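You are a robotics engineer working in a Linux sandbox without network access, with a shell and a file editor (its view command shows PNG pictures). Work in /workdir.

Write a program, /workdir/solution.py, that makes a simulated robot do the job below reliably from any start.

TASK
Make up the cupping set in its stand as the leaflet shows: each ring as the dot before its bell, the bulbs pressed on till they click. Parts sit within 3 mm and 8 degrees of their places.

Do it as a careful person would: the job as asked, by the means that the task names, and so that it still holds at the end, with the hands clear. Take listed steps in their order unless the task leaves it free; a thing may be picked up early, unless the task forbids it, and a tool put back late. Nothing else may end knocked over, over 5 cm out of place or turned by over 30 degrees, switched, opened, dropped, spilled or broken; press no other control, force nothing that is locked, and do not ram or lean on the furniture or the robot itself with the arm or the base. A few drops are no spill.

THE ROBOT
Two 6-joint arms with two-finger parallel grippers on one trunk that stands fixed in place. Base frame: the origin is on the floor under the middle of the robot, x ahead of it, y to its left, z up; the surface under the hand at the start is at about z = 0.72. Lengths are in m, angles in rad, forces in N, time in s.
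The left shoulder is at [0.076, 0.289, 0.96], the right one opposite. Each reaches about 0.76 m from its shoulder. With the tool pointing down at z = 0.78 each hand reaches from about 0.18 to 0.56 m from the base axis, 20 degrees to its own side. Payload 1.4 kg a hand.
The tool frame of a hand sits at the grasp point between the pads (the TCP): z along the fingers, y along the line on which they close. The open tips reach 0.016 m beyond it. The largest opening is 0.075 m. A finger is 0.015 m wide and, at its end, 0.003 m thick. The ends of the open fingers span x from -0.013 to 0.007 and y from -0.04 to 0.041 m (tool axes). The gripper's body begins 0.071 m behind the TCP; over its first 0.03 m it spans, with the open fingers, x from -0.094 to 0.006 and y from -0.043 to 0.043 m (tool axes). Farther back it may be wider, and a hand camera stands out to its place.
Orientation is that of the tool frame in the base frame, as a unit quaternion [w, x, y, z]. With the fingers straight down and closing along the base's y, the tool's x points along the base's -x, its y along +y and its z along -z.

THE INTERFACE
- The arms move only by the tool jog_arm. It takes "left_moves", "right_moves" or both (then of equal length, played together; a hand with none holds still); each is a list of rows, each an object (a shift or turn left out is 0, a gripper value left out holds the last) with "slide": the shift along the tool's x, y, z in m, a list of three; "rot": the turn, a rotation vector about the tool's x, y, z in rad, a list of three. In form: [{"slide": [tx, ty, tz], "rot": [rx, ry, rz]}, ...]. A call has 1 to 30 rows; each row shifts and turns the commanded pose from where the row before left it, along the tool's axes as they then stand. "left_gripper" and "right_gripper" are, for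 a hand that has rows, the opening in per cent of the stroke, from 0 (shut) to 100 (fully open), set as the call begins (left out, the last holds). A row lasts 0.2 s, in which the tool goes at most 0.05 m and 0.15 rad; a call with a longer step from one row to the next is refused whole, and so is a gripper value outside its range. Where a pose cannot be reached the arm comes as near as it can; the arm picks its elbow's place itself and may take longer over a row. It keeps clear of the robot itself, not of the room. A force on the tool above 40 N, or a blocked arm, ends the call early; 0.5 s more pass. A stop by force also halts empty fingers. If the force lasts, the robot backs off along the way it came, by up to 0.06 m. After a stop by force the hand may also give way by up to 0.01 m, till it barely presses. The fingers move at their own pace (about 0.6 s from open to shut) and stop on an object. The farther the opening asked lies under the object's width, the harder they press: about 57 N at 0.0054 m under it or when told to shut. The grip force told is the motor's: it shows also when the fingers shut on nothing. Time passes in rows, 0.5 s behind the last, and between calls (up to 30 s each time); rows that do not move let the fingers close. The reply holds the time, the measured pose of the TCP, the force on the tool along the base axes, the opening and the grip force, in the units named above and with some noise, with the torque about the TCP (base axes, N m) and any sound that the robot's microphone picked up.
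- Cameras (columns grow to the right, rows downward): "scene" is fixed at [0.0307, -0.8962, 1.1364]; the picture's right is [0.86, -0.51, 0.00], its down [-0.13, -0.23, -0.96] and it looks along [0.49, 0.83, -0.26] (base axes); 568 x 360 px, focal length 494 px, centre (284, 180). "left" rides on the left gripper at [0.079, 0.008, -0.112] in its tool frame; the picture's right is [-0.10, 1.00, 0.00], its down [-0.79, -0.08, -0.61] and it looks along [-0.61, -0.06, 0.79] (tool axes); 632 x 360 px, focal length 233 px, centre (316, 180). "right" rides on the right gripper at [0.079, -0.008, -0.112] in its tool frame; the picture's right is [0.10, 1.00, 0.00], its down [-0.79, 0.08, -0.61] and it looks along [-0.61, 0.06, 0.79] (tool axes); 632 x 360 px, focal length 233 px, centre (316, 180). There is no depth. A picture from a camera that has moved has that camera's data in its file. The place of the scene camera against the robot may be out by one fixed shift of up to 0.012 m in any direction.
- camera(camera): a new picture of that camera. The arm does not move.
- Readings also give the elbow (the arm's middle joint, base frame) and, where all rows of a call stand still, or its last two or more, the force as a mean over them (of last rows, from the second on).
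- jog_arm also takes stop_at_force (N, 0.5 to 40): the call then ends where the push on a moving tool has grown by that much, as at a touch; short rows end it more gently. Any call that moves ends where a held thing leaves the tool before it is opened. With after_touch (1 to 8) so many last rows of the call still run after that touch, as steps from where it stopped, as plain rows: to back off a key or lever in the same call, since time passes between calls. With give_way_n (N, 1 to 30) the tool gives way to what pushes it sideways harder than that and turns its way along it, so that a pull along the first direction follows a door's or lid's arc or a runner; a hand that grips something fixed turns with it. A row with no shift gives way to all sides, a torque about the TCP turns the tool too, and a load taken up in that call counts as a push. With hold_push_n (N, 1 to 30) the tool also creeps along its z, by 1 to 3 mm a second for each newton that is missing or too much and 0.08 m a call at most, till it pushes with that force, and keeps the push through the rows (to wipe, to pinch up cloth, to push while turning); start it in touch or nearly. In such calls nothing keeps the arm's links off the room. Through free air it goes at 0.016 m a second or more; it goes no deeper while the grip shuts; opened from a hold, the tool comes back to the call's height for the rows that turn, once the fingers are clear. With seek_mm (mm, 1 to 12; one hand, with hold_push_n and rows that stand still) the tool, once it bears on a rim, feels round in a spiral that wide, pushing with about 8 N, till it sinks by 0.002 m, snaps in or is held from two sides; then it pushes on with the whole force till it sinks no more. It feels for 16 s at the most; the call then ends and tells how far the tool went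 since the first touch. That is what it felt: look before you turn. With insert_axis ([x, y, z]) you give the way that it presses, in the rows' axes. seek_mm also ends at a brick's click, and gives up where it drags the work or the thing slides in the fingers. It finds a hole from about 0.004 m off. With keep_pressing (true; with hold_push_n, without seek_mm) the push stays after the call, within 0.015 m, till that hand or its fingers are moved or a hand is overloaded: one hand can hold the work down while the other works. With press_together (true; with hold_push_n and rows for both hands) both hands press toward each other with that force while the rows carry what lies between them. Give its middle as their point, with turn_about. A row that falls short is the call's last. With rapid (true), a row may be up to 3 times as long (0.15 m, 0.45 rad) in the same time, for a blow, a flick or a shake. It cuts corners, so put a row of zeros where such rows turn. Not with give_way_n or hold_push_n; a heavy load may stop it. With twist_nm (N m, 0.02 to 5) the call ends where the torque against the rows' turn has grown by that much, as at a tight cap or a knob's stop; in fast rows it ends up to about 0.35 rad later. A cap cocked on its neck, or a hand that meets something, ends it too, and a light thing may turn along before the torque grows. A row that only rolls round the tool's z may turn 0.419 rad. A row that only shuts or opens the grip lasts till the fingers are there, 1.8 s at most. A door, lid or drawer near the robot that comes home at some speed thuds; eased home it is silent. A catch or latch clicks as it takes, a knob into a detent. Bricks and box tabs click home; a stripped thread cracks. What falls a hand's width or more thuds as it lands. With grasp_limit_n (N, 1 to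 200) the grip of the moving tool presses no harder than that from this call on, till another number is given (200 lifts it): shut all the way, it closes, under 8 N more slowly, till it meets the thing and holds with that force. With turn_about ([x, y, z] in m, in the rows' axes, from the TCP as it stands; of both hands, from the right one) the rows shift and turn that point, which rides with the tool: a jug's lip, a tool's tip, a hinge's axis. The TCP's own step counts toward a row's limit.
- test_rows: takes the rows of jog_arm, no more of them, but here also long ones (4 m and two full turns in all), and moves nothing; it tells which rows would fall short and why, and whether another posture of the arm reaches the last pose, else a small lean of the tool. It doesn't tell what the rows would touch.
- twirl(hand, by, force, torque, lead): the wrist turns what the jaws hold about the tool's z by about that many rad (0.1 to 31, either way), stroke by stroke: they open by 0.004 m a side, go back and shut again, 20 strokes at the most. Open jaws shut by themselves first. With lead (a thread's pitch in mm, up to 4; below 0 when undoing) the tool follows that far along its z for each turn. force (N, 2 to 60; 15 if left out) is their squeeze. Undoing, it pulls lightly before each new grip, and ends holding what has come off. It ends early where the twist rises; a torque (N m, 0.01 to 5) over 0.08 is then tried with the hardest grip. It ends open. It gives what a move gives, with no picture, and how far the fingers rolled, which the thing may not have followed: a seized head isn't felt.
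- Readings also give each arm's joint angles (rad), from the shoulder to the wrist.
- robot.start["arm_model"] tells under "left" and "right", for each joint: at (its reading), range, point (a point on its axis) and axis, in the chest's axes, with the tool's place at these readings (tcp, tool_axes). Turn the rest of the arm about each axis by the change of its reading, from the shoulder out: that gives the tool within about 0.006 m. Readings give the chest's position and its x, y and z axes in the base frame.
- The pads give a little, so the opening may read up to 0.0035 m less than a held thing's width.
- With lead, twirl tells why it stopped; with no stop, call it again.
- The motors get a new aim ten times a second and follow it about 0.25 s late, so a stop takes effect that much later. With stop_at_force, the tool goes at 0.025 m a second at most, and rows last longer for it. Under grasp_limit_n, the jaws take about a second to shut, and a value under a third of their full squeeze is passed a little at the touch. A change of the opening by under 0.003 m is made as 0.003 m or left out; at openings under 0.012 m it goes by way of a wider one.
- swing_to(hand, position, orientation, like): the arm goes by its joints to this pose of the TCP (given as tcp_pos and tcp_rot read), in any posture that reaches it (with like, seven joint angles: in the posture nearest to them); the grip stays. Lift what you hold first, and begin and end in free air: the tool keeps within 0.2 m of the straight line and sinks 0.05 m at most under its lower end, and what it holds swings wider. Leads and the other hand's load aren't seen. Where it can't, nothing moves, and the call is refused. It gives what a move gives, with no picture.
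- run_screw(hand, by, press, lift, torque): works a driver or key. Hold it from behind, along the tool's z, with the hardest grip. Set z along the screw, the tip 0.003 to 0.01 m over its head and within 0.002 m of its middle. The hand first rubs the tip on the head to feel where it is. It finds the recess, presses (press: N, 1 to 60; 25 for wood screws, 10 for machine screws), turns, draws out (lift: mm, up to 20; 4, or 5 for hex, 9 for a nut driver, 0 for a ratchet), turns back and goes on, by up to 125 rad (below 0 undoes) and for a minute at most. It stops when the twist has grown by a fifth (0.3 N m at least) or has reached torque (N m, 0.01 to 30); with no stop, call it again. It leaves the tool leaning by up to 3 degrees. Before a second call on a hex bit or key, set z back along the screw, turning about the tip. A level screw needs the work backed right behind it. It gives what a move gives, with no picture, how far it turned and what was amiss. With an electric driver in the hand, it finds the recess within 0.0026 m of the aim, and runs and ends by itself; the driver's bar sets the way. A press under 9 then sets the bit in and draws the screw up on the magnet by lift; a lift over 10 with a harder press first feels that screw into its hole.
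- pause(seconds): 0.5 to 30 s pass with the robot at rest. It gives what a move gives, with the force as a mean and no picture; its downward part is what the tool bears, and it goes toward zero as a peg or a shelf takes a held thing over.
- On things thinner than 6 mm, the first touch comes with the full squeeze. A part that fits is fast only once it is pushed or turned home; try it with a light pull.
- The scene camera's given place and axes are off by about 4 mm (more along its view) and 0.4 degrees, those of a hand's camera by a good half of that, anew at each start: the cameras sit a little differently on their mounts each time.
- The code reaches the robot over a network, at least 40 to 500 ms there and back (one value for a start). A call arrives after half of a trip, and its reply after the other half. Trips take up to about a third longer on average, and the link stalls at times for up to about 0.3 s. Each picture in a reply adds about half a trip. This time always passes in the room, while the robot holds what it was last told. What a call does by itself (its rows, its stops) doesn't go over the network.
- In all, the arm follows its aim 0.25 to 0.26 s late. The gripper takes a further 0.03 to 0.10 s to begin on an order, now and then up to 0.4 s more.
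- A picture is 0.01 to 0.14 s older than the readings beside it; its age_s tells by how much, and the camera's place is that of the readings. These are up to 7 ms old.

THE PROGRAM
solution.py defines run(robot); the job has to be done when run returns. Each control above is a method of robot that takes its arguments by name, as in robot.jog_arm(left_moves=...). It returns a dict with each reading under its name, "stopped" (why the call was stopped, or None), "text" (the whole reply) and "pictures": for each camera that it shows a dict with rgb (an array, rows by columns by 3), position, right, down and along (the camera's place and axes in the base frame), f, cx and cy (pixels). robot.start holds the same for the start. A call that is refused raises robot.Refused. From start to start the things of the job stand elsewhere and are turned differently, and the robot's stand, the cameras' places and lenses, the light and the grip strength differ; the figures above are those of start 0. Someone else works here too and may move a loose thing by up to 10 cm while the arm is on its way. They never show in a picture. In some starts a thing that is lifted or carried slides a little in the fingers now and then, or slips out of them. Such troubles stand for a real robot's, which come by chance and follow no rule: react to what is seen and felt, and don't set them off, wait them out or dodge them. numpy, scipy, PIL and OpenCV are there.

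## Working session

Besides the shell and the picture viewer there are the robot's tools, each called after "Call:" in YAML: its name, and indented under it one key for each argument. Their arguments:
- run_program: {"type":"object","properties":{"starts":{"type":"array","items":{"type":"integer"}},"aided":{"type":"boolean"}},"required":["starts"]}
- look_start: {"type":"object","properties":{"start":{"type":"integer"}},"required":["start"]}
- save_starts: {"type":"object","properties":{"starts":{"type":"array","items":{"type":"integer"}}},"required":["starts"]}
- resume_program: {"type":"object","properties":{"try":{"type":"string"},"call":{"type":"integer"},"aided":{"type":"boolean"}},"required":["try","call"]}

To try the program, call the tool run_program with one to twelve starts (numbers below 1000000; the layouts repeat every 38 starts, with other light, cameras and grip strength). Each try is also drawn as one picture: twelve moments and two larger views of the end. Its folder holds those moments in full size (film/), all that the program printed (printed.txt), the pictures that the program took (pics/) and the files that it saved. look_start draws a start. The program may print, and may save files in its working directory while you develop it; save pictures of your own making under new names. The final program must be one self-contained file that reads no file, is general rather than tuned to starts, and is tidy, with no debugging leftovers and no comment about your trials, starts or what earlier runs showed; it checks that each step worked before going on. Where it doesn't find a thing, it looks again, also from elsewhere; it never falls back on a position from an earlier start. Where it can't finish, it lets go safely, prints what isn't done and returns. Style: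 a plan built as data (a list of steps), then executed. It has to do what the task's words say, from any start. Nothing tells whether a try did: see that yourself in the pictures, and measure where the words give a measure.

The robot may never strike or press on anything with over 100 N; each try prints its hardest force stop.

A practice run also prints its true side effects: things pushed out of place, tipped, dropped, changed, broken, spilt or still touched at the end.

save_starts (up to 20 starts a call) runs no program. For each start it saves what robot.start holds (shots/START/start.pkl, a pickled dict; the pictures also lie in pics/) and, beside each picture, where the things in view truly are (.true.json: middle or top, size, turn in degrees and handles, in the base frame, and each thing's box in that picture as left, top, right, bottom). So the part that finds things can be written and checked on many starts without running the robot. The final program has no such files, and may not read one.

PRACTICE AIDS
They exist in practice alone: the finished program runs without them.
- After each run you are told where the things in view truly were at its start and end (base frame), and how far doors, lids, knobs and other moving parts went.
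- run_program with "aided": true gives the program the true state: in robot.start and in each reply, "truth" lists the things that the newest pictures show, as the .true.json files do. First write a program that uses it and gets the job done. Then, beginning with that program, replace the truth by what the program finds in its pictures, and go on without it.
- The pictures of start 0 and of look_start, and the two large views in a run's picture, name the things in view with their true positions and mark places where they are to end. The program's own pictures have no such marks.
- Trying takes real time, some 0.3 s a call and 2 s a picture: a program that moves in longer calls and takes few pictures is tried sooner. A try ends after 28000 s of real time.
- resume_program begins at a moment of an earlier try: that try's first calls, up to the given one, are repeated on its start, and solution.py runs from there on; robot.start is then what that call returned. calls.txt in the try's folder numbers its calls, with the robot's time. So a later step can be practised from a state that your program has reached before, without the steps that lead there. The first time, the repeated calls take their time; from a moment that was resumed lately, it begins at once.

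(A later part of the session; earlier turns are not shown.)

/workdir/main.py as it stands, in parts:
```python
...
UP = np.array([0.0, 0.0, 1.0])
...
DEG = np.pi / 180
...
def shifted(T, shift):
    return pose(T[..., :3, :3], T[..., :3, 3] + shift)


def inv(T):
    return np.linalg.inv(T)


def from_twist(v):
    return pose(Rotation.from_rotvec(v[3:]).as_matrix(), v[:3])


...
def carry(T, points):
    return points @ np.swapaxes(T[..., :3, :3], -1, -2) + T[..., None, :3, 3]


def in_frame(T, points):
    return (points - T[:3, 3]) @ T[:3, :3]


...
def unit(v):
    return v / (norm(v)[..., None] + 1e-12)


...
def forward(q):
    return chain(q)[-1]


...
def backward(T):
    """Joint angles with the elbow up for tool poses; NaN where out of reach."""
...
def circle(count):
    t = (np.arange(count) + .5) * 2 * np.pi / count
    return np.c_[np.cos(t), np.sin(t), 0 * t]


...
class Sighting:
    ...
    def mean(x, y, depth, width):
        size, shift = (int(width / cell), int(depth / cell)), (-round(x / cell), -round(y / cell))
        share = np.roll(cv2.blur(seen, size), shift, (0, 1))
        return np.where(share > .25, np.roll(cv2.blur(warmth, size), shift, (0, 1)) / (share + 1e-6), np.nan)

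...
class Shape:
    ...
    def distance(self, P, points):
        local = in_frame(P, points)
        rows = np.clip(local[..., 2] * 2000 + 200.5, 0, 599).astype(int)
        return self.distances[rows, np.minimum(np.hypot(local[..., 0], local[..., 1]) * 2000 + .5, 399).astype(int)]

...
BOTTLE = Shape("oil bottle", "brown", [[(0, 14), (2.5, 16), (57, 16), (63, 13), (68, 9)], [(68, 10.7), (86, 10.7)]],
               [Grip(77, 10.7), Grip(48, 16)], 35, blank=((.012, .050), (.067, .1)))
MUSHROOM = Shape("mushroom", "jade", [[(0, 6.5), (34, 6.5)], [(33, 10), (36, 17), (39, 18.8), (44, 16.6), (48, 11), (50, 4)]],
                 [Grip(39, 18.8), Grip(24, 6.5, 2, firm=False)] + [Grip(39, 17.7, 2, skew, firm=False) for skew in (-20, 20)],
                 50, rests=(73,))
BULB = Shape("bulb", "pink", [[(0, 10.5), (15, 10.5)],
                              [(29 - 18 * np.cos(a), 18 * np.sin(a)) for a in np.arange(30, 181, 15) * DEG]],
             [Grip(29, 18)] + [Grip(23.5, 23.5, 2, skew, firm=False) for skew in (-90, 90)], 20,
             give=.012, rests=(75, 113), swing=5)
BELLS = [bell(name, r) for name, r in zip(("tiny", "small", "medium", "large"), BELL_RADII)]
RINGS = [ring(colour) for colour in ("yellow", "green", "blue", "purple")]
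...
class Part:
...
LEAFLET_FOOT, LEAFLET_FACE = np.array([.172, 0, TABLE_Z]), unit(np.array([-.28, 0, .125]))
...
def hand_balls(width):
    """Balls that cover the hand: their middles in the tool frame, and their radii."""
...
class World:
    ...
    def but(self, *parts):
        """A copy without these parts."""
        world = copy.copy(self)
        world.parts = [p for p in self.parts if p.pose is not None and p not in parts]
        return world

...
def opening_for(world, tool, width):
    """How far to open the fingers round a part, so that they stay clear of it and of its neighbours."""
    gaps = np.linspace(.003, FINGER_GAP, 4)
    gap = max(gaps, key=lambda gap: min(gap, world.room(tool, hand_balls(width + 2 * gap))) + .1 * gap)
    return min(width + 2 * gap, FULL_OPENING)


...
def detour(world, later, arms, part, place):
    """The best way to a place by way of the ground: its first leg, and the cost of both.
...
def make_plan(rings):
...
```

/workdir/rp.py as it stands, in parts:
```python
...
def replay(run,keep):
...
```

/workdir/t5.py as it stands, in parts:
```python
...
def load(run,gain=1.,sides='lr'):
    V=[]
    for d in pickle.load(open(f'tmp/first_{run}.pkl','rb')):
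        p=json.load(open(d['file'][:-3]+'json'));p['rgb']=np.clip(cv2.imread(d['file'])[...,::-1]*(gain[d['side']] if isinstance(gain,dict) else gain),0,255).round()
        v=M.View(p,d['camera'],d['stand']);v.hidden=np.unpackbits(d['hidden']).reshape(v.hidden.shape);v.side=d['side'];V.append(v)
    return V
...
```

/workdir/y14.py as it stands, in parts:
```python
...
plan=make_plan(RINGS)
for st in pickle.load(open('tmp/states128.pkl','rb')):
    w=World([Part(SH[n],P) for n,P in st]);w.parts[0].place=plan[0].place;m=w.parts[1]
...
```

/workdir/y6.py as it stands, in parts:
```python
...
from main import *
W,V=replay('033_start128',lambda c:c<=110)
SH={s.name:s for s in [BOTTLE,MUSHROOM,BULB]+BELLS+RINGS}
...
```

View /workdir/tmp/a.png

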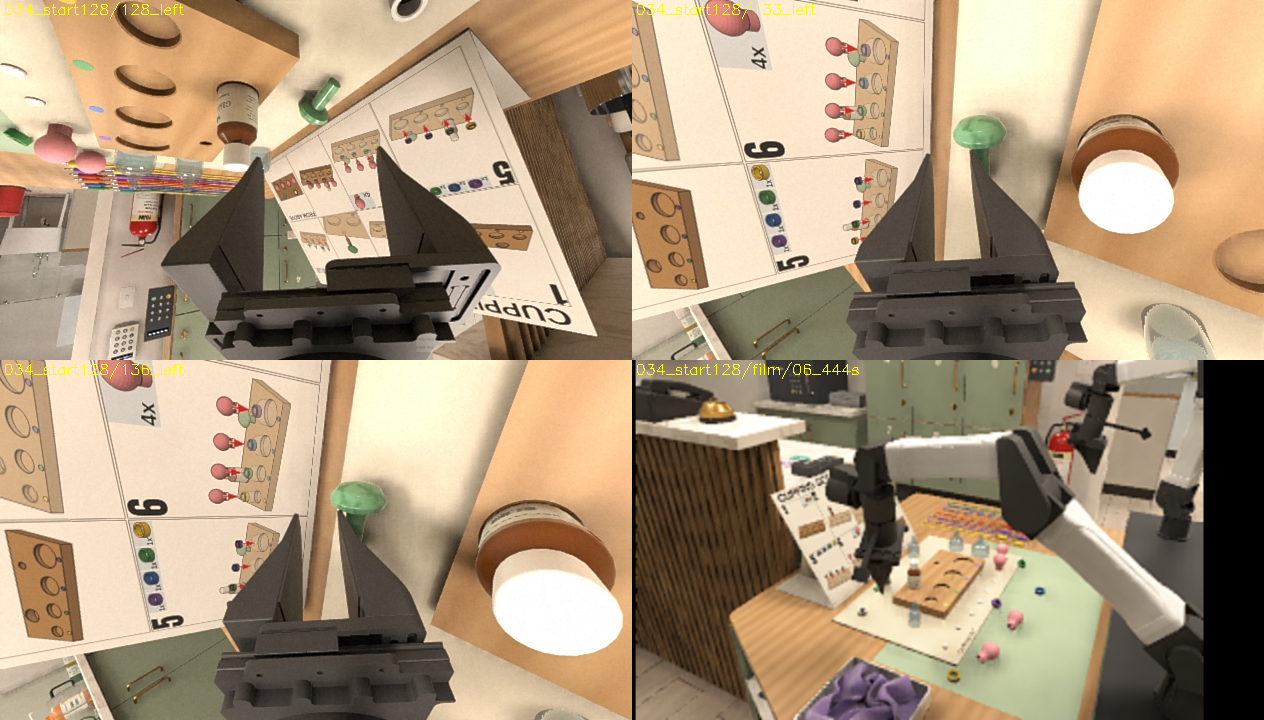

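```bash
cd /workdir && cat > y20.py <<'EOF'
from rp import *
from main import *
W,V=replay('033_start128',lambda c:c<=110)
SH={s.name:s for s in [BOTTLE,MUSHROOM,BULB]+BELLS+RINGS}
w=W.world;w.parts=[Part(SH[n],P) for n,P in pickle.load(open('tmp/states128.pkl','rb'))[0]]
arm=W.arms[0];m=w.parts[1];plan=make_plan(RINGS)
f,c=detour(w,w,W.arms,m,plan[1].place)
T=f.take;print('cost',f.cost,c,'grip',f.hold.grip,'pad axis slope',np.degrees(np.arcsin(T[2,1])))
pts,r=hand_balls(opening_for(w.but(m),T,f.hold.width))
y=T[:3,1];way=unit(UP-y[2]*y)
for h in (0,.005,.01,.015,.02,.025,.03,.035):
    print(h,[round(float((m.shape.distance(m.pose,carry(shifted(T,d*h),pts))-r).min()*1000),1) for d in (UP,way)])
EOF
python y20.py; cat e42.py; cat src/e_arm.py
```

```text
cost 7.046548309603836 10.077399202227156 grip [0. 0. 0.] pad axis slope -28.69534349276221
0 [3.2, 3.2]
0.005 [1.5, 2.1]
0.01 [0.5, 1.5]
0.015 [0.0, 1.8]
0.02 [0.5, 3.5]
0.025 [2.1, 6.5]
0.03 [4.9, 10.7]
0.035 [9.2, 15.0]
# resume with the bottle already placed; the first lying bulb gets a wrong pose in the hand
from main import *
import main,dev
def run(R):
    W=Worker(R);w=W.world;b=w.parts[0]
    b.place=make_plan(RINGS)[0].place;b.pose=w.where(b.place)
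    plan=make_plan(ring_order(W.first_look()));b.place=plan[0].place
    grasp=W.grasp;left=[1]
    def wrong(t,squeeze):
        ok=grasp(t,squeeze);p=t.part
        if ok and left and p.shape is BULB and 0<p.pose[2,2]<.5 and t.place.depth:
            left.pop();R.say('INJECT');p.pose=moved(p.pose,carry(p.pose,t.hold.grip[None])[0],np.r_[0,0,0,unit(np.cross(UP,p.pose[:3,2]))*28*DEG])
        return ok
    W.grasp=wrong
    execute(W,plan);W.park();print([s.name for s in plan if not s.done(w)])
# ---------------------------------------------------------------- an arm and where it truly is

SIDES = {"left": 1, "right": -1}
MOUNTS = {"left": from_twist((.07941, .00773, -.11245, -.4967, -.54725, 1.60191)),
          "right": from_twist((.07934, -.00782, -.11152, -.53367, -.48385, 1.41544))}

# The faults of an arm: shift and turn of its base, joint offsets, shift and turn of the camera on
# the hand, sag per torque and play of each joint, and how far it falls short when stretched.
# Their usual values and their spreads:
FAULT_USUAL = np.r_[np.zeros(18), 0, .0005, .0005, .008, .024, 0, .0019, .0002, .0002, .0002, .0005, .0004, 0]
FAULT_SPREAD = np.r_[.05, .05, .008, .015, .02, .08, 1e-4, .015, .015, .045, .03, .05, [.0025] * 3, [.003] * 3,
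                     1e-5, .0004, .0007, .001, .004, 1e-5, .0004, .0003, .0003, .0003, .0005, .0005, .1]
SHORTFALL = np.array([0, -.55, 1, -.5, 0, 0])
PLAY_WIDTH = .002
# The robot's own body in the frame of an arm's chain, and a few balls that stand for the hand.
PEDESTAL, PEDESTAL_Z, COLUMN = (-1, .115, -1, 1), -.085, .06
HAND_BULK = np.array([(87, 0, -121, 25), (-44, 0, -150, 34), (-84, 0, -78, 35), (0, 0, 0, 40), (-44, 0, -210, 34)]) / 1000
GRAZING = .06  # from less than this height over the stand, its top can't be seen well
FLEX = np.diag(np.repeat([.003, .015], 3) ** 2)  # what a push on the hand adds to the covariance of its pose


def stretch(q):
    return np.maximum(0, -.72 - q[..., 2:3])


def unmodelled(q):
    """The covariance of what the faults leave unexplained of the camera's pose."""
    return np.diag(np.repeat([.00045 + .005 * stretch(q)[0], .0008 + .008 * stretch(q)[0]], 3) ** 2)


CLICK = "snap"  # what the microphone tells of a bulb that goes home


class Setback(Exception):
    """Something went otherwise than planned, so the robot has to look again."""


class Arm:
    """Moves one arm, and learns from pictures of the stand how its readings differ from the truth."""

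    def __init__(self, robot, side):
        self.robot, self.side = robot, side
        self.home = pose(p=(.06, .3 * SIDES[side], .96))
        self.base = None  # the chain's base in the world frame, once the stand has been found
        self.faults, self.doubt = FAULT_USUAL.copy(), np.diag(FAULT_SPREAD ** 2)
        self.sightings = []
        self.last_fix = None
        self.hand_eye = MOUNTS[side]  # the camera in the frame of the fingers
        self.play, self.lead, self.q = np.zeros(6), np.zeros(6), None
        self.white = None
        self.clicked = False
        self.read(robot.start)
        self.command = forward(self.q)

    def read(self, reply):
        s = SIDES[self.side]
        q = np.array(reply[self.side + "_joint angles"])[[0, 1, 3, 4, 5, 6]]
        q = (q - np.array([0, 0, 1, 1, 1, 0]) * np.pi / 2) * (-s, 1, 1, 1, s, s)
        self.refine(q, pose(forward(q)[:3, :3], reply[self.side + "_tcp_pos"] - self.home[:3, 3]))
        self.width = reply[self.side + "_width"]
        self.clicked |= CLICK in reply["text"]
        self.reply = reply

    def refine(self, q, reading):
        """Takes the joint angles near `q` that give this reading of the tool's pose."""
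        for _ in range(2):
            J = jacobian(q)
            q = q + np.linalg.solve(J.T @ J + 1e-5 * np.eye(6), J.T @ difference(reading, forward(q)))
        if self.q is not None:
            self.play = np.clip(self.play + (q - self.q) / PLAY_WIDTH, -1, 1)
        self.q = q

    # -- the model

    def camera_by_model(self, faults, q, play, torques):
        true_q = q + faults[6:12] + faults[18:24] * torques - faults[24:30] * play + faults[30] * stretch(q) * SHORTFALL
        return self.base @ from_twist(faults[:6]) @ forward(true_q) @ from_twist(faults[12:18]) @ MOUNTS[self.side]

    def fix(self, q):
        """What the last picture showed beyond the model; it fades with the distance from there."""
        if self.last_fix is None:
            return np.eye(4)
        return from_twist(self.last_fix[1] * np.exp(-(norm(q - self.last_fix[0]) / .4) ** 2))

    def camera(self):
        return self.camera_by_model(self.faults, self.q, self.play, weight_torques(self.q)) @ self.fix(self.q)

    def correct(self, shift):
        """Takes the hand to be this much off the place where it was thought to be."""
        self.last_fix = self.q, to_twist(self.fix(self.q) @ inv(self.camera()) @ shifted(self.camera(), shift))

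    def tool(self):
        return self.camera() @ inv(self.hand_eye)

    def tool_at(self, q):
        return self.camera_by_model(self.faults, q, 0, weight_torques(q)) @ inv(self.hand_eye)

    def wrist_at(self, q):
        """The pose that the fingers would have with the last two joints straight."""
        return self.tool_at(np.where(np.arange(6) < 4, q, -self.faults[6:12]))

    def joints_for(self, tools):
        """The joint readings at which the fingers truly have these poses; NaN where out of reach."""
        flange = self.hand_eye @ inv(from_twist(self.faults[12:18]) @ MOUNTS[self.side])
        true_q = backward(inv(self.base @ from_twist(self.faults[:6])) @ tools @ flange)
        q = true_q - self.faults[6:12] - self.faults[18:24] * weight_torques(true_q)
        return q - self.faults[30] / (1 - self.faults[30]) * stretch(q) * SHORTFALL

    def slack(self, q):
        """How far the joints stay from their ends, the elbow from being stretched and the hand from the robot."""
        both = np.stack([q, q + self.faults[6:12]])
        ends = np.minimum(both - LOW, HIGH - both).min((0, -1))
        points = carry(forward(q), HAND_BULK[:, :3])
        body = np.minimum(box_distance(PEDESTAL, PEDESTAL_Z, points), norm(points[..., :2]) - COLUMN) - HAND_BULK[:, 3]
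        return np.nan_to_num(np.minimum.reduce([ends, (both[..., 2].min(0) + 1.1) / 2, 5 * body.min(-1)]), nan=-1)

    def misfits(self, faults, sightings):
        q, play, torques, seen = (np.array([s[k] for s in sightings]) for k in range(4))
        T = inv(seen) @ self.camera_by_model(faults, q, play, torques)
        return np.hstack([T[:, :3, 3], Rotation.from_matrix(T[:, :3, :3]).as_rotvec()])

    def slopes(self, sightings):
        now = self.misfits(self.faults, sightings)
        changed = [self.misfits(self.faults + 1e-6 * e, sightings) for e in np.eye(len(self.faults))]
        return now, np.moveaxis(np.array(changed) - now, 0, -1) / 1e-6

    def learn(self):
        for _ in range(2):
            misfit, J = self.slopes(self.sightings)
            W = np.array([s[4] for s in self.sightings])
            W = W / (1 + np.einsum("ni,nij,nj->n", misfit, W, misfit) / 30)[:, None, None] if _ else W
            H = np.einsum("nia,nij,njb->ab", J, W, J) + np.diag(FAULT_SPREAD ** -2)
            pull = np.einsum("nia,nij,nj->a", J, W, misfit) + (self.faults - FAULT_USUAL) / FAULT_SPREAD ** 2
            self.doubt = inv(H)
            self.faults = self.faults - self.doubt @ pull

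    def picture(self, stand):
        reply = self.robot.camera(camera=self.side)
        picture = reply["pictures"][self.side]
        self.clicked |= CLICK in reply["text"]
        axes = Rotation.from_matrix(np.array([picture[k] for k in ("right", "down", "along")]).T).as_matrix()
        given = pose(axes, picture["position"])
        self.refine(self.q, inv(self.home) @ given @ inv(MOUNTS[self.side]))
        view = View(picture, self.hand_eye, stand)
        for piece in hand_outline(self.width):
            view.paint(view.hidden, piece, 4)
        view.camera = given if self.base is None else self.camera()
        return view

    def find_stand(self, view):
        """Looks for the stand all over the first picture, and so places the arm in the world."""
        given, spread = view.camera, np.diag(np.repeat([.03, .06], 3) ** 2)
        guesses = stand_candidates(view, (.53, 0), .3, np.arange(-20, 21, 5) * DEG, np.arange(-.1, .11, .05))
        seen = max((track_stand(view, guess, spread, (14, 10, 7, 4, 2, 2)) for guess in guesses), key=lambda s: s.fitting)
        if not seen.good() or seen.fitting < 150:
            return False
        offset = seen.camera @ inv(given)
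        level = turn(2, np.arctan2(offset[1, 0], offset[0, 0]))
        self.base = pose(level, (seen.camera[:3, 3] - level @ given[:3, 3]) * (1, 1, 0)) @ self.home
        self.take_sighting(view, seen, spread, None)
        return True

    def locate(self, view, hidden, touching):
        """Corrects the view's poses, and the arm's model, by the edges of the stand and the board in it.

        Where they aren't as expected, the stand has slid or been moved, or the model is worse than thought."""
        state = (self.q, self.play, weight_torques(self.q))
        guess = self.camera_by_model(self.faults, *state)
        J = self.slopes([state + (guess,)])[1][0]
        usual = J @ self.doubt @ J.T + unmodelled(self.q) + FLEX * touching
        explanations = []

        def explain(penalty, spread, slide=1e-6, stand=None):
            blur = 1.5 * view.f * ((np.sqrt(np.trace(spread[:3, :3])) + slide) / .25 + np.sqrt(np.trace(spread[3:, 3:])))
            seen = track_stand(view, guess, spread, [r for r in (14, 10, 7, 5) if r < blur] + [3, 2], hidden, stand, slide)
            change = to_twist(inv(guess) @ seen.camera)
            explanations.append(((seen.fitting - change @ np.linalg.solve(spread, change) / 2 - penalty) * seen.good(), seen))

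        def explained(share):
            return touching or any(score > seen.in_sight * share - 10 for score, seen in explanations)

        explain(0, usual)
        if not explained(.9) and guess[2, 3] > STAND_Z + GRAZING:
            explain(10, usual, .008)
            explain(12, usual, .004, np.eye(4))
        if not explained(.9):
            explain(15, 25 * usual)
        if not explained(.7) and view.open_at(view.project(level_grid(STAND, .02, STAND_Z))).mean() > .8:
            for camera in stand_candidates(view, (0, 0), .12, np.arange(-36, 37, 6) * DEG, (0,)):
                explain(40, usual, .012, view.camera @ inv(camera))
        seen = max(explanations, key=lambda e: e[0])[1]
        self.last_fix = None
        if seen.good() and touching:
            self.last_fix = self.q, to_twist(inv(guess) @ seen.camera)
        elif seen.good():
            self.take_sighting(view, seen, usual, hidden)
        view.camera = self.camera()
        return seen

    def take_sighting(self, view, seen, spread, hidden):
        seen = track_stand(view, seen.camera, 400 * spread, (2,), hidden, seen.stand)
        weight = inv(inv(seen.information + 1e-6 * inv(spread)) + unmodelled(self.q))
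        self.sightings = self.sightings[:10] + self.sightings[10:][-50:]
        self.sightings.append((self.q, self.play, weight_torques(self.q), seen.camera, weight))
        self.learn()
        self.last_fix = self.q, unmodelled(self.q) @ weight @ to_twist(inv(self.camera()) @ seen.camera)
        view.camera, view.stand = self.camera(), seen.stand

    # -- moves

    def jog(self, commands, step=.045, opening=None, rest=0, **options):
        """Leads the commanded pose through these poses, as far as the arm can follow."""
        rows = []
        for goal in commands:
            v = to_twist(inv(self.command) @ goal)
            count = int(max(norm(v[:3]) / step, norm(v[3:]) / min(.14, 4 * step))) + 1
            path = [self.command @ from_twist(v * k / count) for k in range(count + 1)]
            moves = [to_twist(inv(a) @ b) for a, b in zip(path, path[1:])]
            rows += [{"slide": m[:3].tolist(), "rot": m[3:].tolist()} for m in moves]
            self.command = goal
        rows += [{"slide": [0, 0, 0]}] * rest
        if opening is not None:
            options[self.side + "_gripper"] = float(np.clip(opening / FULL_OPENING, 0, 1) * 100)
        for first in range(0, len(rows), 30):
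            try:
                self.read(self.robot.jog_arm(**{self.side + "_moves": rows[first:first + 30]}, **options))
                stopped = self.reply["stopped"]
            except self.robot.Refused as refusal:
                stopped = f"a move was refused: {refusal}"
            if stopped or "out of reach" in self.reply["text"]:
                self.stay()
                if stopped:
                    raise Setback(stopped)
                break

    def stay(self):
        """Commands the pose that the arm has come to, so that the command is known again after a stop."""
        self.command, self.lead = forward(self.q), np.zeros(6)
        at, turned, joints = (list(self.reply[self.side + key]) for key in ("_tcp_pos", "_tcp_rot", "_joint angles"))
        with contextlib.suppress(self.robot.Refused):
            self.read(self.robot.swing_to(hand=self.side, position=at, orientation=turned, like=joints))

    def travel(self, path, **options):
        """Moves through these joint angles."""
        self.lead = np.zeros(6)
        self.jog(forward(path[1:]), **options)

    def aim_for(self, goal):
        q = self.q + self.joints_for(goal) - self.joints_for(self.tool())
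        if np.isnan(q).any() or norm(self.miss(goal)) > .09:
            raise Setback("a pose is out of reach")
        return q

    def led(self, q):
        T = forward(q)
        return moved(T, T[:3, 3], self.lead)

    def edge_to(self, goal, gain=.6, **options):
        """A short straight move of the fingers to a true pose. It learns by how much the arm trails."""
        q = self.aim_for(goal)
        self.jog([self.led(q)], **options)
        limit = np.repeat([.012, .04], 3)
        self.lead = np.clip(self.lead + gain * difference(forward(q), forward(self.q)), -limit, limit)

    def miss(self, goal, point=np.zeros(3)):
        """How far a point that rides with the fingers is from where this pose has it."""
        return carry(goal, point[None])[0] - carry(self.tool(), point[None])[0]

    def settle(self, goal, sideways, upright, point=np.zeros(3), tries=10):
        for _ in range(tries):
            miss = self.miss(goal, point)
            if norm(miss[:2]) < sideways and abs(miss[2]) < upright:
                break
            self.edge_to(goal)

    def leaning(self, q, push, point=np.zeros(3)):
        """The joint command under which the soft arm stays at q and pushes with this force at a point of the hand."""
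        frames = chain(q)
        at = carry(frames[-1], point[None])[..., 0, :]
        torques = np.stack([np.sum(np.cross(at - F[..., :3, 3], push) * F[..., :3, a], -1)
                            for F, a in zip(frames, JOINT_AXES)], -1)
        return q + torques * (1 / STIFFNESS + self.faults[18:24])
```

```bash
cd /workdir && cat dev.py; cat rp.py
```

```text
import pickle,time,numpy as np,cv2,traceback
np.set_printoptions(precision=1,suppress=True,linewidth=170)
class Logged:
    """records every call"""
    def __init__(s,r): s._r=r;s.start=r.start;s.Refused=r.Refused;s.n=0;s.t=0;s.truth=[];s.calls=[];s.views=[];s.f=open('out.txt','w');s.S=None;s.notes=[];s.stand=None;s.known={}
    def __getattr__(s,n):
        f=getattr(s._r,n)
        def g(**k):
            r=f(**k);s.n+=1;s.t=r.get('time',s.t)
            if n=='camera':
                s.truth=r.get('truth') or []
                for t in s.truth:
                    if t['name']=='cupping stand' and 'centre' in t:
                        if s.S is None: s.S=np.array(t['centre'])*[1,1,0]
                        now=(tuple(t['centre']),t.get('yaw'))
                        if s.stand and now!=s.stand: s.say('  STAND truly',(t['centre']-s.S)[:2]*1000,t.get('yaw'))
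                        s.stand=now
            else:
                extra=[l for l in r['text'].split('\n') if not l.startswith(('time','left_','right_','chest','left joints','right joints','truth','stops so far')) and l.strip()]
                if extra or r['stopped']: s.say('  call',r['stopped'] or ' | '.join(extra)[:200])
            s.calls.append((n,{a:b for a,b in k.items()},{a:b for a,b in r.items() if a not in('pictures','text')}));return r
        return g
    def say(s,*a): print('%d %.0fs'%(s.n,s.t),*a,file=s.f,flush=True)
    def save(s): pickle.dump((s.calls,s.views,s.notes,s.S),open('log.pkl','wb'))
def key_of(shape): return {'oil':'oil','mus':'jade','bul':'bulb'}.get(shape.name[:3]) or ('ring' if shape.bore else shape.name.split()[0]+' cupping')
def hook(M,R):
    init=M.Worker.__init__
    def init2(W,r): R.W=W;init(W,r)
    M.Worker.__init__=init2
    def against(part,P,truth=None):
        mid=P[:3,3]+P[:3,2]*part.shape.height/2
        T=[t for t in truth or R.truth if key_of(part.shape) in t['name'] and 'centre' in t]
        s='at %s t%.0f'%((mid-(0,0,.72))*1000,M.angle_between(P[:3,2],M.UP)/M.DEG)
        if T and R.S is not None:
            t=min(T,key=lambda t:M.norm(t['centre']-R.S-mid));s+=' err %s true t%d'%((mid+R.S-t['centre'])*1000,t['tilt'])
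        return s
    def note(kind,*a):
        W=R.W;arm=W.arm
        if kind=='look':
            v,seen,touching=a
            if R.views and M.norm(R.views[-1]['stand'][:2,3]-v.stand[:2,3])>.0001: R.say('  stand now',v.stand[:2,3]*1000,'%.1f'%(v.stand[1,0]*57.3))
            R.views.append(dict(n=R.n,h=arm.side,w=arm.width,q=arm.q.copy(),hand_eye=arm.hand_eye,C=v.camera,stand=v.stand,fitted=seen.good(),counts=(seen.fitting,seen.in_sight),touching=touching,white=arm.white,truth=R.truth,f=v.f,in_hand=W.in_hand if W.held else None,grip=W.hold.grip if W.held else None,held=W.held.shape.name if W.held else None,parts=[(p.shape.name,p.pose,p.place is not None) for p in W.world.parts]))
            if not seen.good(): R.say('  stand not fitted',seen.fitting,seen.in_sight)
        elif kind=='found': a[0].score=a[1]
        elif kind=='stock':
            truth=[t for v in R.views[-14:] for t in v['truth']]
            for p in a[0]:
                if p.pose is None: R.say('  LOST',p.shape.name)
                else: R.say('  stock',p.shape.name,against(p,p.pose,truth),'%.2f'%p.score)
        elif kind=='=====':
            t=a[0];l=lambda X:'%.0f/%.0f'%(np.arccos(-X[2,2])/M.DEG,t.arm.joints_for(X)[2]/M.DEG)
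            R.say(kind,t.part.shape.name,t.arm.side,'grip %.0f'%(t.hold.grip[2]*1000),l(t.take),l(t.leave),'to',t.place.pose[:2,3]*1000,'cost %.1f cpu %.0f'%(t.cost,time.process_time()))
        elif a and isinstance(a[0],M.Part):
            R.notes.append((R.n,kind,a[0].shape.name,a[1],a[2:]))
            x=''
            if kind=='held': x='hand %s %s'%((W.in_hand[:3,3]+W.in_hand[:3,2]*a[0].shape.height/2)*1000,W.in_hand[:3,2]*57.3)
            R.say(kind,a[0].shape.name,against(a[0],a[1]),'%d/%d'%a[2:4],'%.2f %.1f'%a[4],x)
        else: R.say(kind,*[('%s %s'%(x[:3,3]*1000,x[:3,2]*57.3) if isinstance(x,np.ndarray) and x.shape==(4,4) else round(x,4) if isinstance(x,float) else x) for x in a])
    M.note=note
def run_logged(M,robot,run=None):
    R=Logged(robot);hook(M,R)
    try: (run or M.run)(R)
    except Exception: R.say(traceback.format_exc());print('CRASH')
    finally: R.say('END cpu %.0f'%time.process_time());R.save()
"""replays the pictures of an unaided run through the calibration: replay(run, last_call) -> worker, [(call, view, side, tool)]"""
import sys,glob,json,pickle,numpy as np,cv2,main as M
np.set_printoptions(precision=1,suppress=True,linewidth=170)
class Fake:
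    class Refused(Exception): pass
    start=pickle.load(open('/workdir/shots/0/start.pkl','rb'))
    def camera(s,camera): return {'pictures':{camera:s.pic},'text':''}
def pictures(run):
    calls=[int(l.split()[0]) for l in open(f'runs/{run}/calls.txt') if 'camera' in l]
    return list(zip(calls,sorted([p for p in glob.glob(f'runs/{run}/pics/*.png') if '/000_' not in p],key=lambda p:int(p.split('/')[-1].split('_')[0]))))
def replay(run,keep):
    R=Fake();W=M.Worker(R);out=[];fingers={'left':[],'right':[]}
    for c,f in pictures(run):
        if not keep(c): continue
        p=json.load(open(f[:-3]+'json'));p['rgb']=cv2.imread(f)[...,::-1].copy();R.pic=p
        side='left' if 'left' in f.split('/')[-1] else 'right';arm=W.arm=W.arms[side=='right']
        C=M.pose(M.Rotation.from_matrix(np.array([p[k] for k in('right','down','along')]).T).as_matrix(),p['position'])
        T=M.inv(arm.home)@C@M.inv(M.MOUNTS[side]);arm.refine(M.backward(T),T)
        def dark(w):
            v=M.View(p,arm.hand_eye,np.eye(4))
            for piece in M.hand_outline(w)[1:]: v.paint(v.hidden,piece,0)
            return p['rgb'].max(2)[v.hidden>0].mean()
        arm.width=min(np.r_[np.arange(0,.075,.003),.075],key=dark)
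        try: v=W.look()
        except M.Setback as e: print(c,e);continue
        if v is None: continue
        if arm.width>.07 and len(fingers[side])<3:
            fingers[side].append((v,.075))
            if len(fingers[side])==3: arm.hand_eye=M.fit_fingers(fingers[side],M.MOUNTS[side])
        v.white=arm.white;v.call=c;v.side=side;v.tool=arm.tool();v.q=arm.q;v.width=arm.width
        out.append(v)
    return W,out
```

```bash
cd /workdir && cat > y21.py <<'EOF'
import pickle
from main import *
np.set_printoptions(precision=1,suppress=True,linewidth=170)
calls,views,notes,S=pickle.load(open('runs/034_start128/log.pkl','rb'))
for v in views:
    if v['n'] in (33,37,40,72,76,79):
        T=v['C']@inv(v['hand_eye']);P=[p for n,p,_ in v['parts'] if n=='mushroom'][0]
        g=carry(P,np.array([[0,0,.024]]))[0]
        pts,r=hand_balls(v['w']);d=MUSHROOM.distance(P,carry(T,pts))-r
        print(v['n'],'w %.1f'%(v['w']*1000),'tcp',(T[:3,3]-(0,0,.72))*1000,'grip in tool',in_frame(T,g)*1000,'slope %.0f'%np.degrees(np.arcsin(T[2,1])),'gap %.1f'%(d.min()*1000),pts[np.argmin(d)]*1000,'q',v['q']/DEG,v['counts'])
        w=World([]);print('    leaf',((carry(T,pts)-LEAFLET_FOOT)@LEAFLET_FACE-r).min()*1000)
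for k in range(33,42):
    n,a,r=calls[k]
    if n=='jog_arm': print(k+1,len(a['left_moves']),np.sum([m['slide'] for m in a['left_moves']],0)*1000,np.array(r['left_tcp_pos'])*1000,r['left_contact_force'],r['left_width'])
EOF
python y21.py
```

```text
33 w 74.9 tcp [ 67.1 150.1 125.1] grip in tool [ -1.2   4.4 133.6] slope -0 gap 109.5 [ 5.8 37.4 15.5] q [-12.3  61.6 -42.6 -49.5 -20.9 -29.9] (156, 199)
    leaf 108.45055262065394
37 w 25.0 tcp [121.4  91.1  67.7] grip in tool [-9.8 21.1 40.2] slope -31 gap 6.6 [ 5.8 15.1 15.5] q [-14.8  73.7 -43.9 -64.1  -4.9 111.6] (37, 56)
    leaf 52.71671099541425
40 w 25.0 tcp [137.3  87.6  64. ] grip in tool [-14.1  33.6  24.7] slope -35 gap 2.2 [ 0.5 15.1 15.5] q [-15.1  75.4 -43.4 -70.7  -3.5 114.1] (32, 47)
    leaf 37.085524952844594
72 w 74.9 tcp [ 68.1 149.7 123.5] grip in tool [ -2.6   3.7 132.8] slope -0 gap 108.7 [ -4.8 -37.4  15.5] q [-12.4  62.  -42.9 -49.8 -20.6 -29.7] (138, 192)
    leaf 106.95771909556596
76 w 25.0 tcp [123.3  89.1  66.5] grip in tool [-11.7  17.3  40.1] slope -27 gap 6.0 [ 5.8 15.1 15.5] q [-14.7  79.5 -57.9 -52.   -5.  113.6] (34, 56)
    leaf 50.220005998368876
79 w 25.0 tcp [139.8  88.   68.7] grip in tool [-15.3  35.1  30.3] slope -31 gap 6.5 [ 0.5 15.1 15.5] q [-14.3  81.3 -58.5 -57.5  -5.  114.1] (29, 51)
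    leaf 36.3562934632467
34 30 [ -6.7 -53.3  37.5] [650.4  83.2 828.1] [-11.3, 2.4, 0.2] 0.0351
35 16 [-16.  -17.9  40.9] [687.4  79.2 804.4] [-1.1, 1.3, 0.3] 0.0351
36 3 [-5.7 13.2 20.9] [686.5  77.9 777.9] [-11.5, 3.2, 1.5] 0.025
38 2 [-4.9  9.8 11.1] [691.1  77.7 774.9] [9.8, -1.9, -0.7] 0.025
39 3 [-6.5 15.4 17.2] [700.9  74.2 773.3] [-11.2, 4.2, 7.2] 0.025
41 3 [0 0 0] [705.5  74.1 779.3] [3.0, 0.5, 3.6] 0.0417
42 8 [ 25.8 -61.8 -45.4] [705.7  75.2 807. ] [5.1, -2.4, -1.3] 0.0417
```

```bash
cd /workdir && cat > y22.py <<'EOF'
import pickle
from main import *
np.set_printoptions(precision=1,suppress=True,linewidth=170)
calls,views,notes,S=pickle.load(open('runs/034_start128/log.pkl','rb'))
for v in views:
    T=v['C']@inv(v['hand_eye'])
    if T[2,3]<.80 and T[0,3]>.1:
        P=[p for n,p,_ in v['parts'] if n=='oil bottle'][0]
        rim=in_frame(T,carry(P,.0107*circle(36)+.086*UP))
        pts,r=hand_balls(v['w']);d=BOTTLE.distance(P,carry(T,pts))-r
        print(v['n'],v['h'],'w %.1f'%(v['w']*1000),'tcp',(T[:3,3]-(0,0,.72))*1000,'cap',rim.mean(0)*1000,'nearest',rim[np.argmin(abs(rim[:,1]))]*1000,'gap %.1f'%(d.min()*1000),pts[np.argmin(d)]*1000,calls[v['n']-2][2][v['h']+'_contact_force'])
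EOF
python y22.py; grep -E "SETBACK|  at |^[0-9]+ [0-9]+s at" runs/034_start128/out.txt | cut -c1-150
```

```text
37 left w 25.0 tcp [121.4  91.1  67.7] cap [ 31.9  46.7 -61.5] nearest [ 30.8  37.6 -56. ] gap 15.5 [ -1.2  40.3 -62. ] [-11.5, 3.2, 1.5]
40 left w 25.0 tcp [137.3  87.6  64. ] cap [ 29.1  51.6 -77.3] nearest [ 26.6  42.9 -71.7] gap 13.0 [ -4.  34. -78.] [-11.2, 4.2, 7.2]
76 left w 25.0 tcp [123.3  89.1  66.5] cap [ 25.6  56.5 -64.2] nearest [ 23.2  47.  -59.8] gap 14.0 [ -1.2  40.3 -62. ] [7.7, -1.3, -0.6]
79 left w 25.0 tcp [139.8  88.   68.7] cap [ 24.9  66.6 -74.9] nearest [ 22.5  57.4 -70. ] gap 20.0 [ -4.  34. -78.] [-4.3, 0.9, 4.5]
114 left w 20.7 tcp [124.5  89.8  64.8] cap [ 31.6  42.3 -73.1] nearest [ 30.4  33.8 -66.7] gap 12.6 [ -4.  34. -78.] [-0.3, 0.1, 2.1]
117 left w 20.7 tcp [138.9  86.   60.9] cap [ 31.1  44.8 -88.4] nearest [ 28.   36.8 -82. ] gap 12.5 [ -4.  34. -78.] [-9.7, 3.8, 6.4]
152 left w 25.0 tcp [129.7  84.8  68.1] cap [ 23.8  46.4 -78.1] nearest [ 22.4  38.1 -71.5] gap 6.6 [ -4.  34. -78.] [3.4, -0.3, 0.8]
155 left w 24.6 tcp [147.   81.9  64.2] cap [ 26.6  49.4 -95.8] nearest [ 24.8  41.7 -88.6] gap 13.5 [ -4.  34. -78.] [-5.1, 1.4, 4.7]
200 left w 25.0 tcp [135.5  89.6  64.5] cap [ 45.8  50.1 -76.3] nearest [ 42.9  41.7 -70.2] gap 26.2 [ -1.2  40.3 -62. ] [-5.0, 1.6, 1.2]
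203 left w 25.0 tcp [143.4  87.9  50.7] cap [ 49.4  43.6 -93.7] nearest [ 46.6  35.5 -87.3] gap 24.2 [ -4.  34. -78.] [7.7, -1.1, 0.0]
40 294s SETBACK the mushroom isn't where it was
79 418s SETBACK the mushroom isn't where it was
117 541s SETBACK the mushroom isn't where it was
165 669s at [-17.4   2.6 -32.2]
165 669s SETBACK the fingers don't get round the mushroom
213 800s at [ -8.2   1.1 -18.2]
213 800s SETBACK the fingers don't get round the mushroom
241 872s SETBACK the mushroom can't be reached
268 957s SETBACK the mushroom can't be reached
295 1045s SETBACK the mushroom can't be reached
322 1130s SETBACK the mushroom can't be reached
349 1218s SETBACK the mushroom can't be reached
376 1306s SETBACK the mushroom can't be reached
403 1396s SETBACK the mushroom can't be reached
430 1482s SETBACK the mushroom can't be reached
```

```bash
cd /workdir && cat > y23.py <<'EOF'
import pickle
from main import *
np.set_printoptions(precision=1,suppress=True,linewidth=170)
calls,views,notes,S=pickle.load(open('runs/034_start128/log.pkl','rb'))
V={v['n']:v for v in views}
def rq(r):
    q=np.array(r['left_joint angles'])[[0,1,3,4,5,6]];return (q-np.array([0,0,1,1,1,0])*np.pi/2)*(-1,1,1,1,1,1)
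for a,b in ((33,40),(148,165),(196,213)):
    a=max(n for n in V if n<=a)
    C=forward(V[a]['q'])
    for k in range(a,b):
        n,arg,r=calls[k]
        if n!='jog_arm': continue
        for m in arg['left_moves']: C=C@from_twist(np.r_[m['slide'],m.get('rot',[0,0,0])])
        q=rq(r);qc=backward(C)
        print(k+1,'q',q/DEG,'cmd-q',(qc-q)*1000,'dp',(C-forward(q))[:3,3]*1000,r['left_contact_force'],r['left_wrist_torque'])
    print()
EOF
python y23.py; sed -n 95,155p src/a_geom.py
```

```text
34 q [-13.8  67.2 -46.1 -54.1 -10.2  67.6] cmd-q [-0.7 -5.9  7.   1.7  6.9  5. ] dp [-0.7  0.7  0.6] [-11.3, 2.4, 0.2] [-0.03, -0.05, -0.02]
35 q [-14.5  71.3 -45.1 -60.7  -5.3 111. ] cmd-q [-2.   0.3  5.3  4.9  7.7 10.1] dp [-1.7  0.5 -3.1] [-1.1, 1.3, 0.3] [0.01, 0.01, -0.02]
36 q [-14.7  73.8 -44.  -64.1  -5.  111.5] cmd-q [-0.4  0.4 -0.5  7.2  3.1  1.6] dp [-1.1  0.5 -1.2] [-11.5, 3.2, 1.5] [-0.08, -0.01, -0.04]
38 q [-15.1  73.9 -42.5 -67.1  -3.7 113.6] cmd-q [-0.6  7.6 11.8 19.8  6.5  0.4] dp [ -7.6   2.7 -12.7] [9.8, -1.9, -0.7] [0.04, 0.07, -0.05]
39 q [-15.1  75.4 -43.4 -70.7  -3.6 114. ] cmd-q [-3.1 23.4 27.4 61.4  7.1 -7.1] dp [-23.    5.2 -35.6] [-11.2, 4.2, 7.2] [-0.07, -0.02, 0.0]

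149 q [-15.6  70.3 -46.6 -60.5  -3.4  69.6] cmd-q [  0.9 -10.1  21.8  -9.9   6.4   7.5] dp [-0.9  1.8 -0.7] [12.2, -3.4, -1.1] [0.03, 0.07, -0.03]
150 q [-16.6  71.1 -43.  -66.6   3.  107. ] cmd-q [-0.6 -8.4 12.7 -5.6  8.1  9.9] dp [0.  1.1 1.3] [-2.8, 1.0, 0.8] [0.02, 0.01, -0.03]
151 q [-16.9  73.4 -42.  -70.    3.4 107.5] cmd-q [ 1.6 -0.  -0.1  0.3  2.5  2.5] dp [ 0.6  1.5 -0. ] [3.4, -0.3, 0.8] [0.05, 0.12, -0.07]
153 q [-16.5  74.8 -42.8 -73.3   2.6 106.6] cmd-q [ 3.1  9.3 14.5 21.5 -2.7 -4.8] dp [ -8.6   4.2 -15.6] [-13.2, 3.7, 4.7] [0.03, -0.06, 0.01]
154 q [-16.2  76.5 -44.1 -76.    2.2 106.5] cmd-q [ 2.6 25.3 34.4 55.6 -0.6 -8.5] dp [-22.9   8.3 -39.9] [-5.1, 1.4, 4.7] [0.0, -0.01, -0.03]
156 q [-16.1  76.1 -42.4 -78.4   2.2 106.1] cmd-q [  1.8  22.2  33.8  91.    6.3 -15.2] dp [-28.3  10.3 -43.9] [2.4, -1.4, 3.4] [0.01, 0.0, 0.0]
157 q [-16.   76.1 -42.8 -77.7   1.9 105.5] cmd-q [  2.1  19.3  41.6  83.1  19.  -16.6] dp [-27.6  12.4 -44. ] [-0.4, 0.9, 4.1] [-0.05, -0.07, 0.05]
158 q [-16.   75.6 -41.6 -78.8   1.9 105.4] cmd-q [  5.2  24.6  29.5  98.5  18.7 -15.8] dp [-27.4  14.5 -45.2] [3.4, -2.4, 3.3] [-0.03, -0.01, 0.07]
159 q [-15.9  75.4 -41.2 -79.    1.8 105.4] cmd-q [  5.7  24.4  28.1  98.4  21.8 -14.5] dp [-26.7  15.2 -44.5] [2.1, -1.4, 2.3] [-0.04, 0.0, 0.05]
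160 q [-15.9  75.4 -41.2 -79.    1.8 105.4] cmd-q [  5.   23.8  29.5  97.8  24.3 -11.1] dp [-26.7  15.2 -44.5] [3.5, -1.7, 2.8] [-0.15, -0.05, -0.01]
161 q [-15.9  75.4 -41.1 -79.    1.8 105.8] cmd-q [  4.3  23.2  29.9  97.2  26.8 -14.8] dp [-26.7  15.1 -44.4] [2.4, -1.8, 3.0] [-0.07, -0.06, -0.03]
162 q [-15.9  75.4 -41.1 -79.    1.8 105.8] cmd-q [  4.2  23.1  30.   97.1  27.  -13.9] dp [-26.7  15.1 -44.3] [2.4, -0.5, 3.4] [-0.07, -0.1, 0.03]
163 q [-15.9  75.4 -41.1 -79.    1.8 105.8] cmd-q [  4.1  23.   30.3  97.   27.5 -13.3] dp [-26.7  15.1 -44.4] [2.9, -1.6, 3.2] [-0.09, -0.06, -0.04]
164 q [-15.9  75.4 -41.1 -79.    1.8 105.8] cmd-q [  4.   22.9  30.5  96.9  27.9 -12.7] dp [-26.7  15.1 -44.4] [3.0, -1.5, 2.4] [-0.11, -0.09, -0.02]
165 q [-15.9  75.4 -41.1 -79.    1.8 105.8] cmd-q [  3.9  22.8  30.8  96.8  28.3 -12.1] dp [-26.7  15.1 -44.4] [2.8, -1.1, 2.2] [-0.1, -0.08, 0.0]

197 q [-12.9  74.3 -51.3 -60.9 -12.5  69.3] cmd-q [ -1.  -11.8  14.9  -8.4   5.3   5.3] dp [ 0.4 -0.   2.7] [7.1, -1.7, -2.2] [0.06, 0.04, 0.11]
198 q [-13.2  74.8 -46.9 -68.3  -9.7 103.4] cmd-q [ 0.9 -3.7 -1.3  1.3  2.8  4.8] dp [1.3 0.8 2.7] [-4.4, 1.6, 0.2] [0.01, -0.01, 0.0]
199 q [-13.3  77.7 -47.3 -70.6  -9.9 103.5] cmd-q [ 0.4 -1.1  1.2 -6.2  6.8  4.2] dp [1.7 1.  1. ] [-5.0, 1.6, 1.2] [0.01, 0.02, -0.02]
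201 q [-13.3  78.4 -47.3 -73.4  -9.5 104.1] cmd-q [-2.9  7.3 17.7  4.5  9.9  7.3] dp [ -5.9   1.1 -13. ] [-11.9, 2.2, 3.7] [-0.01, -0.04, 0.0]
202 q [-13.4  80.4 -47.6 -75.9  -9.3 104.9] cmd-q [-2.4 18.6 13.8 32.3  7.4 -5.2] dp [-12.5   2.5 -23.4] [7.7, -1.1, 0.0] [0.04, 0.07, 0.02]
204 q [-13.4  80.7 -48.2 -75.6  -9.6 104.7] cmd-q [-3.9 21.2 29.  37.7 12.6 -8.7] dp [-18.    3.6 -32.2] [8.4, -1.0, 0.8] [0.04, 0.09, 0.02]
205 q [-13.4  81.  -48.9 -74.7  -9.6 104.1] cmd-q [-3.1 16.3 35.  31.8 18.1 -8.3] dp [-16.9   4.7 -30.7] [-11.8, 3.9, 7.5] [-0.07, -0.02, 0.05]
206 q [-13.4  80.7 -48.3 -75.5  -9.5 104. ] cmd-q [-2.9 20.3 25.6 48.  21.3 -9.1] dp [-17.8   5.6 -32.4] [10.7, -2.8, 0.5] [-0.07, 0.09, 0.06]
207 q [-13.4  80.6 -47.9 -75.6  -9.4 104.1] cmd-q [ -2.3  19.   19.9  52.1  24.8 -13.3] dp [-16.6   6.2 -30.2] [1.4, 0.7, 3.3] [-0.08, 0.03, -0.02]
208 q [-13.5  80.6 -48.2 -75.1  -8.9 104. ] cmd-q [ -0.7  17.6  25.7  45.4  20.9 -14.1] dp [-16.7   6.8 -30.3] [-11.6, 3.3, 6.0] [-0.16, -0.07, -0.03]
209 q [-13.5  80.6 -48.2 -75.1  -9.1 103.7] cmd-q [ -0.6  17.4  26.1  45.6  22.9 -11.2] dp [-16.5   7.2 -30.3] [-1.5, 0.7, 3.0] [-0.07, 0.04, 0.02]
210 q [-13.5  80.8 -48.7 -74.6  -9.1 103.7] cmd-q [ 0.5 13.2 37.9 34.9 23.2 -9.9] dp [-16.4   8.  -30.5] [-4.8, 2.0, 4.4] [-0.11, -0.03, 0.03]
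211 q [-13.4  80.5 -47.7 -75.7  -9.2 103.8] cmd-q [ -0.7  16.7  25.2  50.9  25.4 -10.2] dp [-16.8   7.5 -30.5] [1.2, 0.7, 2.9] [-0.05, 0.02, 0.03]
212 q [-13.4  80.5 -47.8 -75.7  -9.2 103.8] cmd-q [  0.3  14.8  28.6  50.1  26.3 -10. ] dp [-16.8   8.4 -30.5] [3.2, -1.1, 2.3] [0.0, -0.01, 0.02]
213 q [-13.4  80.4 -47.4 -76.   -9.2 103.8] cmd-q [ 1.2 15.  25.4 54.  26.6 -9.7] dp [-16.5   9.  -30. ] [1.5, -0.8, 3.2] [-0.01, 0.08, 0.02]

# on the first joint's axis at the height of the shoulder.

JOINT_AXES = (2, 1, 1, 1, 0, 2)
LINKS = np.array([(0, 0, 0), (.02, 0, 0), (0, 0, .264), (.245, 0, .06), (0, 0, -.0739), (0, 0, 0)])
FLANGE = pose(DOWN, (-.044, 0, -.1664))
LOW = np.array([-2.5, -1.535, -1.535, -3.106, -1.53, -2.059])
HIGH = np.array([2.5, 2.059, 1.483, -.035, 1.53, 2.059])
STIFFNESS = np.array([80, 75, 80, 12, 12, 12])  # N m per rad
MASSES = ((1.3, (0, 0, .13)), (1.0, (.12, 0, .05)), (.45, (0, 0, -.04)), (.4, (0, 0, 0)), (.7, (0, 0, -.06)))


def chain(q):
    """The frames of the six joints and of the tool."""
    frames, T = [], np.eye(4)
    for j, axis in enumerate(JOINT_AXES):
        T = T @ pose(turn(axis, q[..., j]), LINKS[j])
        frames.append(T)
    return frames + [T @ FLANGE]


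def forward(q):
    return chain(q)[-1]


def jacobian(q):
    """The tool's shift and turn per joint angle, in the chain's base axes."""
    frames = chain(q)
    axes = np.array([F[:3, a] for F, a in zip(frames, JOINT_AXES)])
    levers = frames[-1][:3, 3] - np.array([F[:3, 3] for F in frames[:6]])
    return np.hstack([np.cross(axes, levers), axes]).T


def backward(T):
    """Joint angles with the elbow up for tool poses; NaN where out of reach."""
    R = T[..., :3, :3]
    wrist = T[..., :3, 3] - .044 * R[..., 0] - .1664 * R[..., 2]
    swing = np.arctan2(wrist[..., 1], wrist[..., 0])
    Q = turn(2, -swing) @ R @ DOWN
    pitch = np.arctan2(Q[..., 0, 2], Q[..., 2, 2])
    x = norm(wrist[..., :2]) + .0739 * np.sin(pitch) - .02
    z = wrist[..., 2] + .0739 * np.cos(pitch)
    upper, fore = .264, np.hypot(.245, .06)
    c = (x * x + z * z - upper ** 2 - fore ** 2) / (2 * upper * fore)
    elbow = np.where(abs(c) < 1, np.arccos(np.clip(c, -1, 1)), np.nan)
    shoulder = np.arctan2(x, z) - np.arctan2(fore * np.sin(elbow), upper + fore * c)
    elbow = elbow - np.arctan2(.245, .06)
    return np.stack([swing, shoulder, elbow, pitch - shoulder - elbow,
                     -np.arcsin(np.clip(Q[..., 1, 2], -1, 1)), np.arctan2(Q[..., 1, 0], Q[..., 1, 1])], -1)


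def weight_torques(q):
    frames = chain(q)
    torques = np.zeros(q.shape)
    for k, (mass, centre) in enumerate(MASSES, 1):
        at = frames[k][..., :3, :3] @ np.array(centre, float) + frames[k][..., :3, 3]
        for j in range(1, k + 1):
            moment = np.cross(at - frames[j][..., :3, 3], -9.81 * mass * UP)
            torques[..., j] += np.sum(moment * frames[j][..., :3, JOINT_AXES[j]], -1)
    return torques
```

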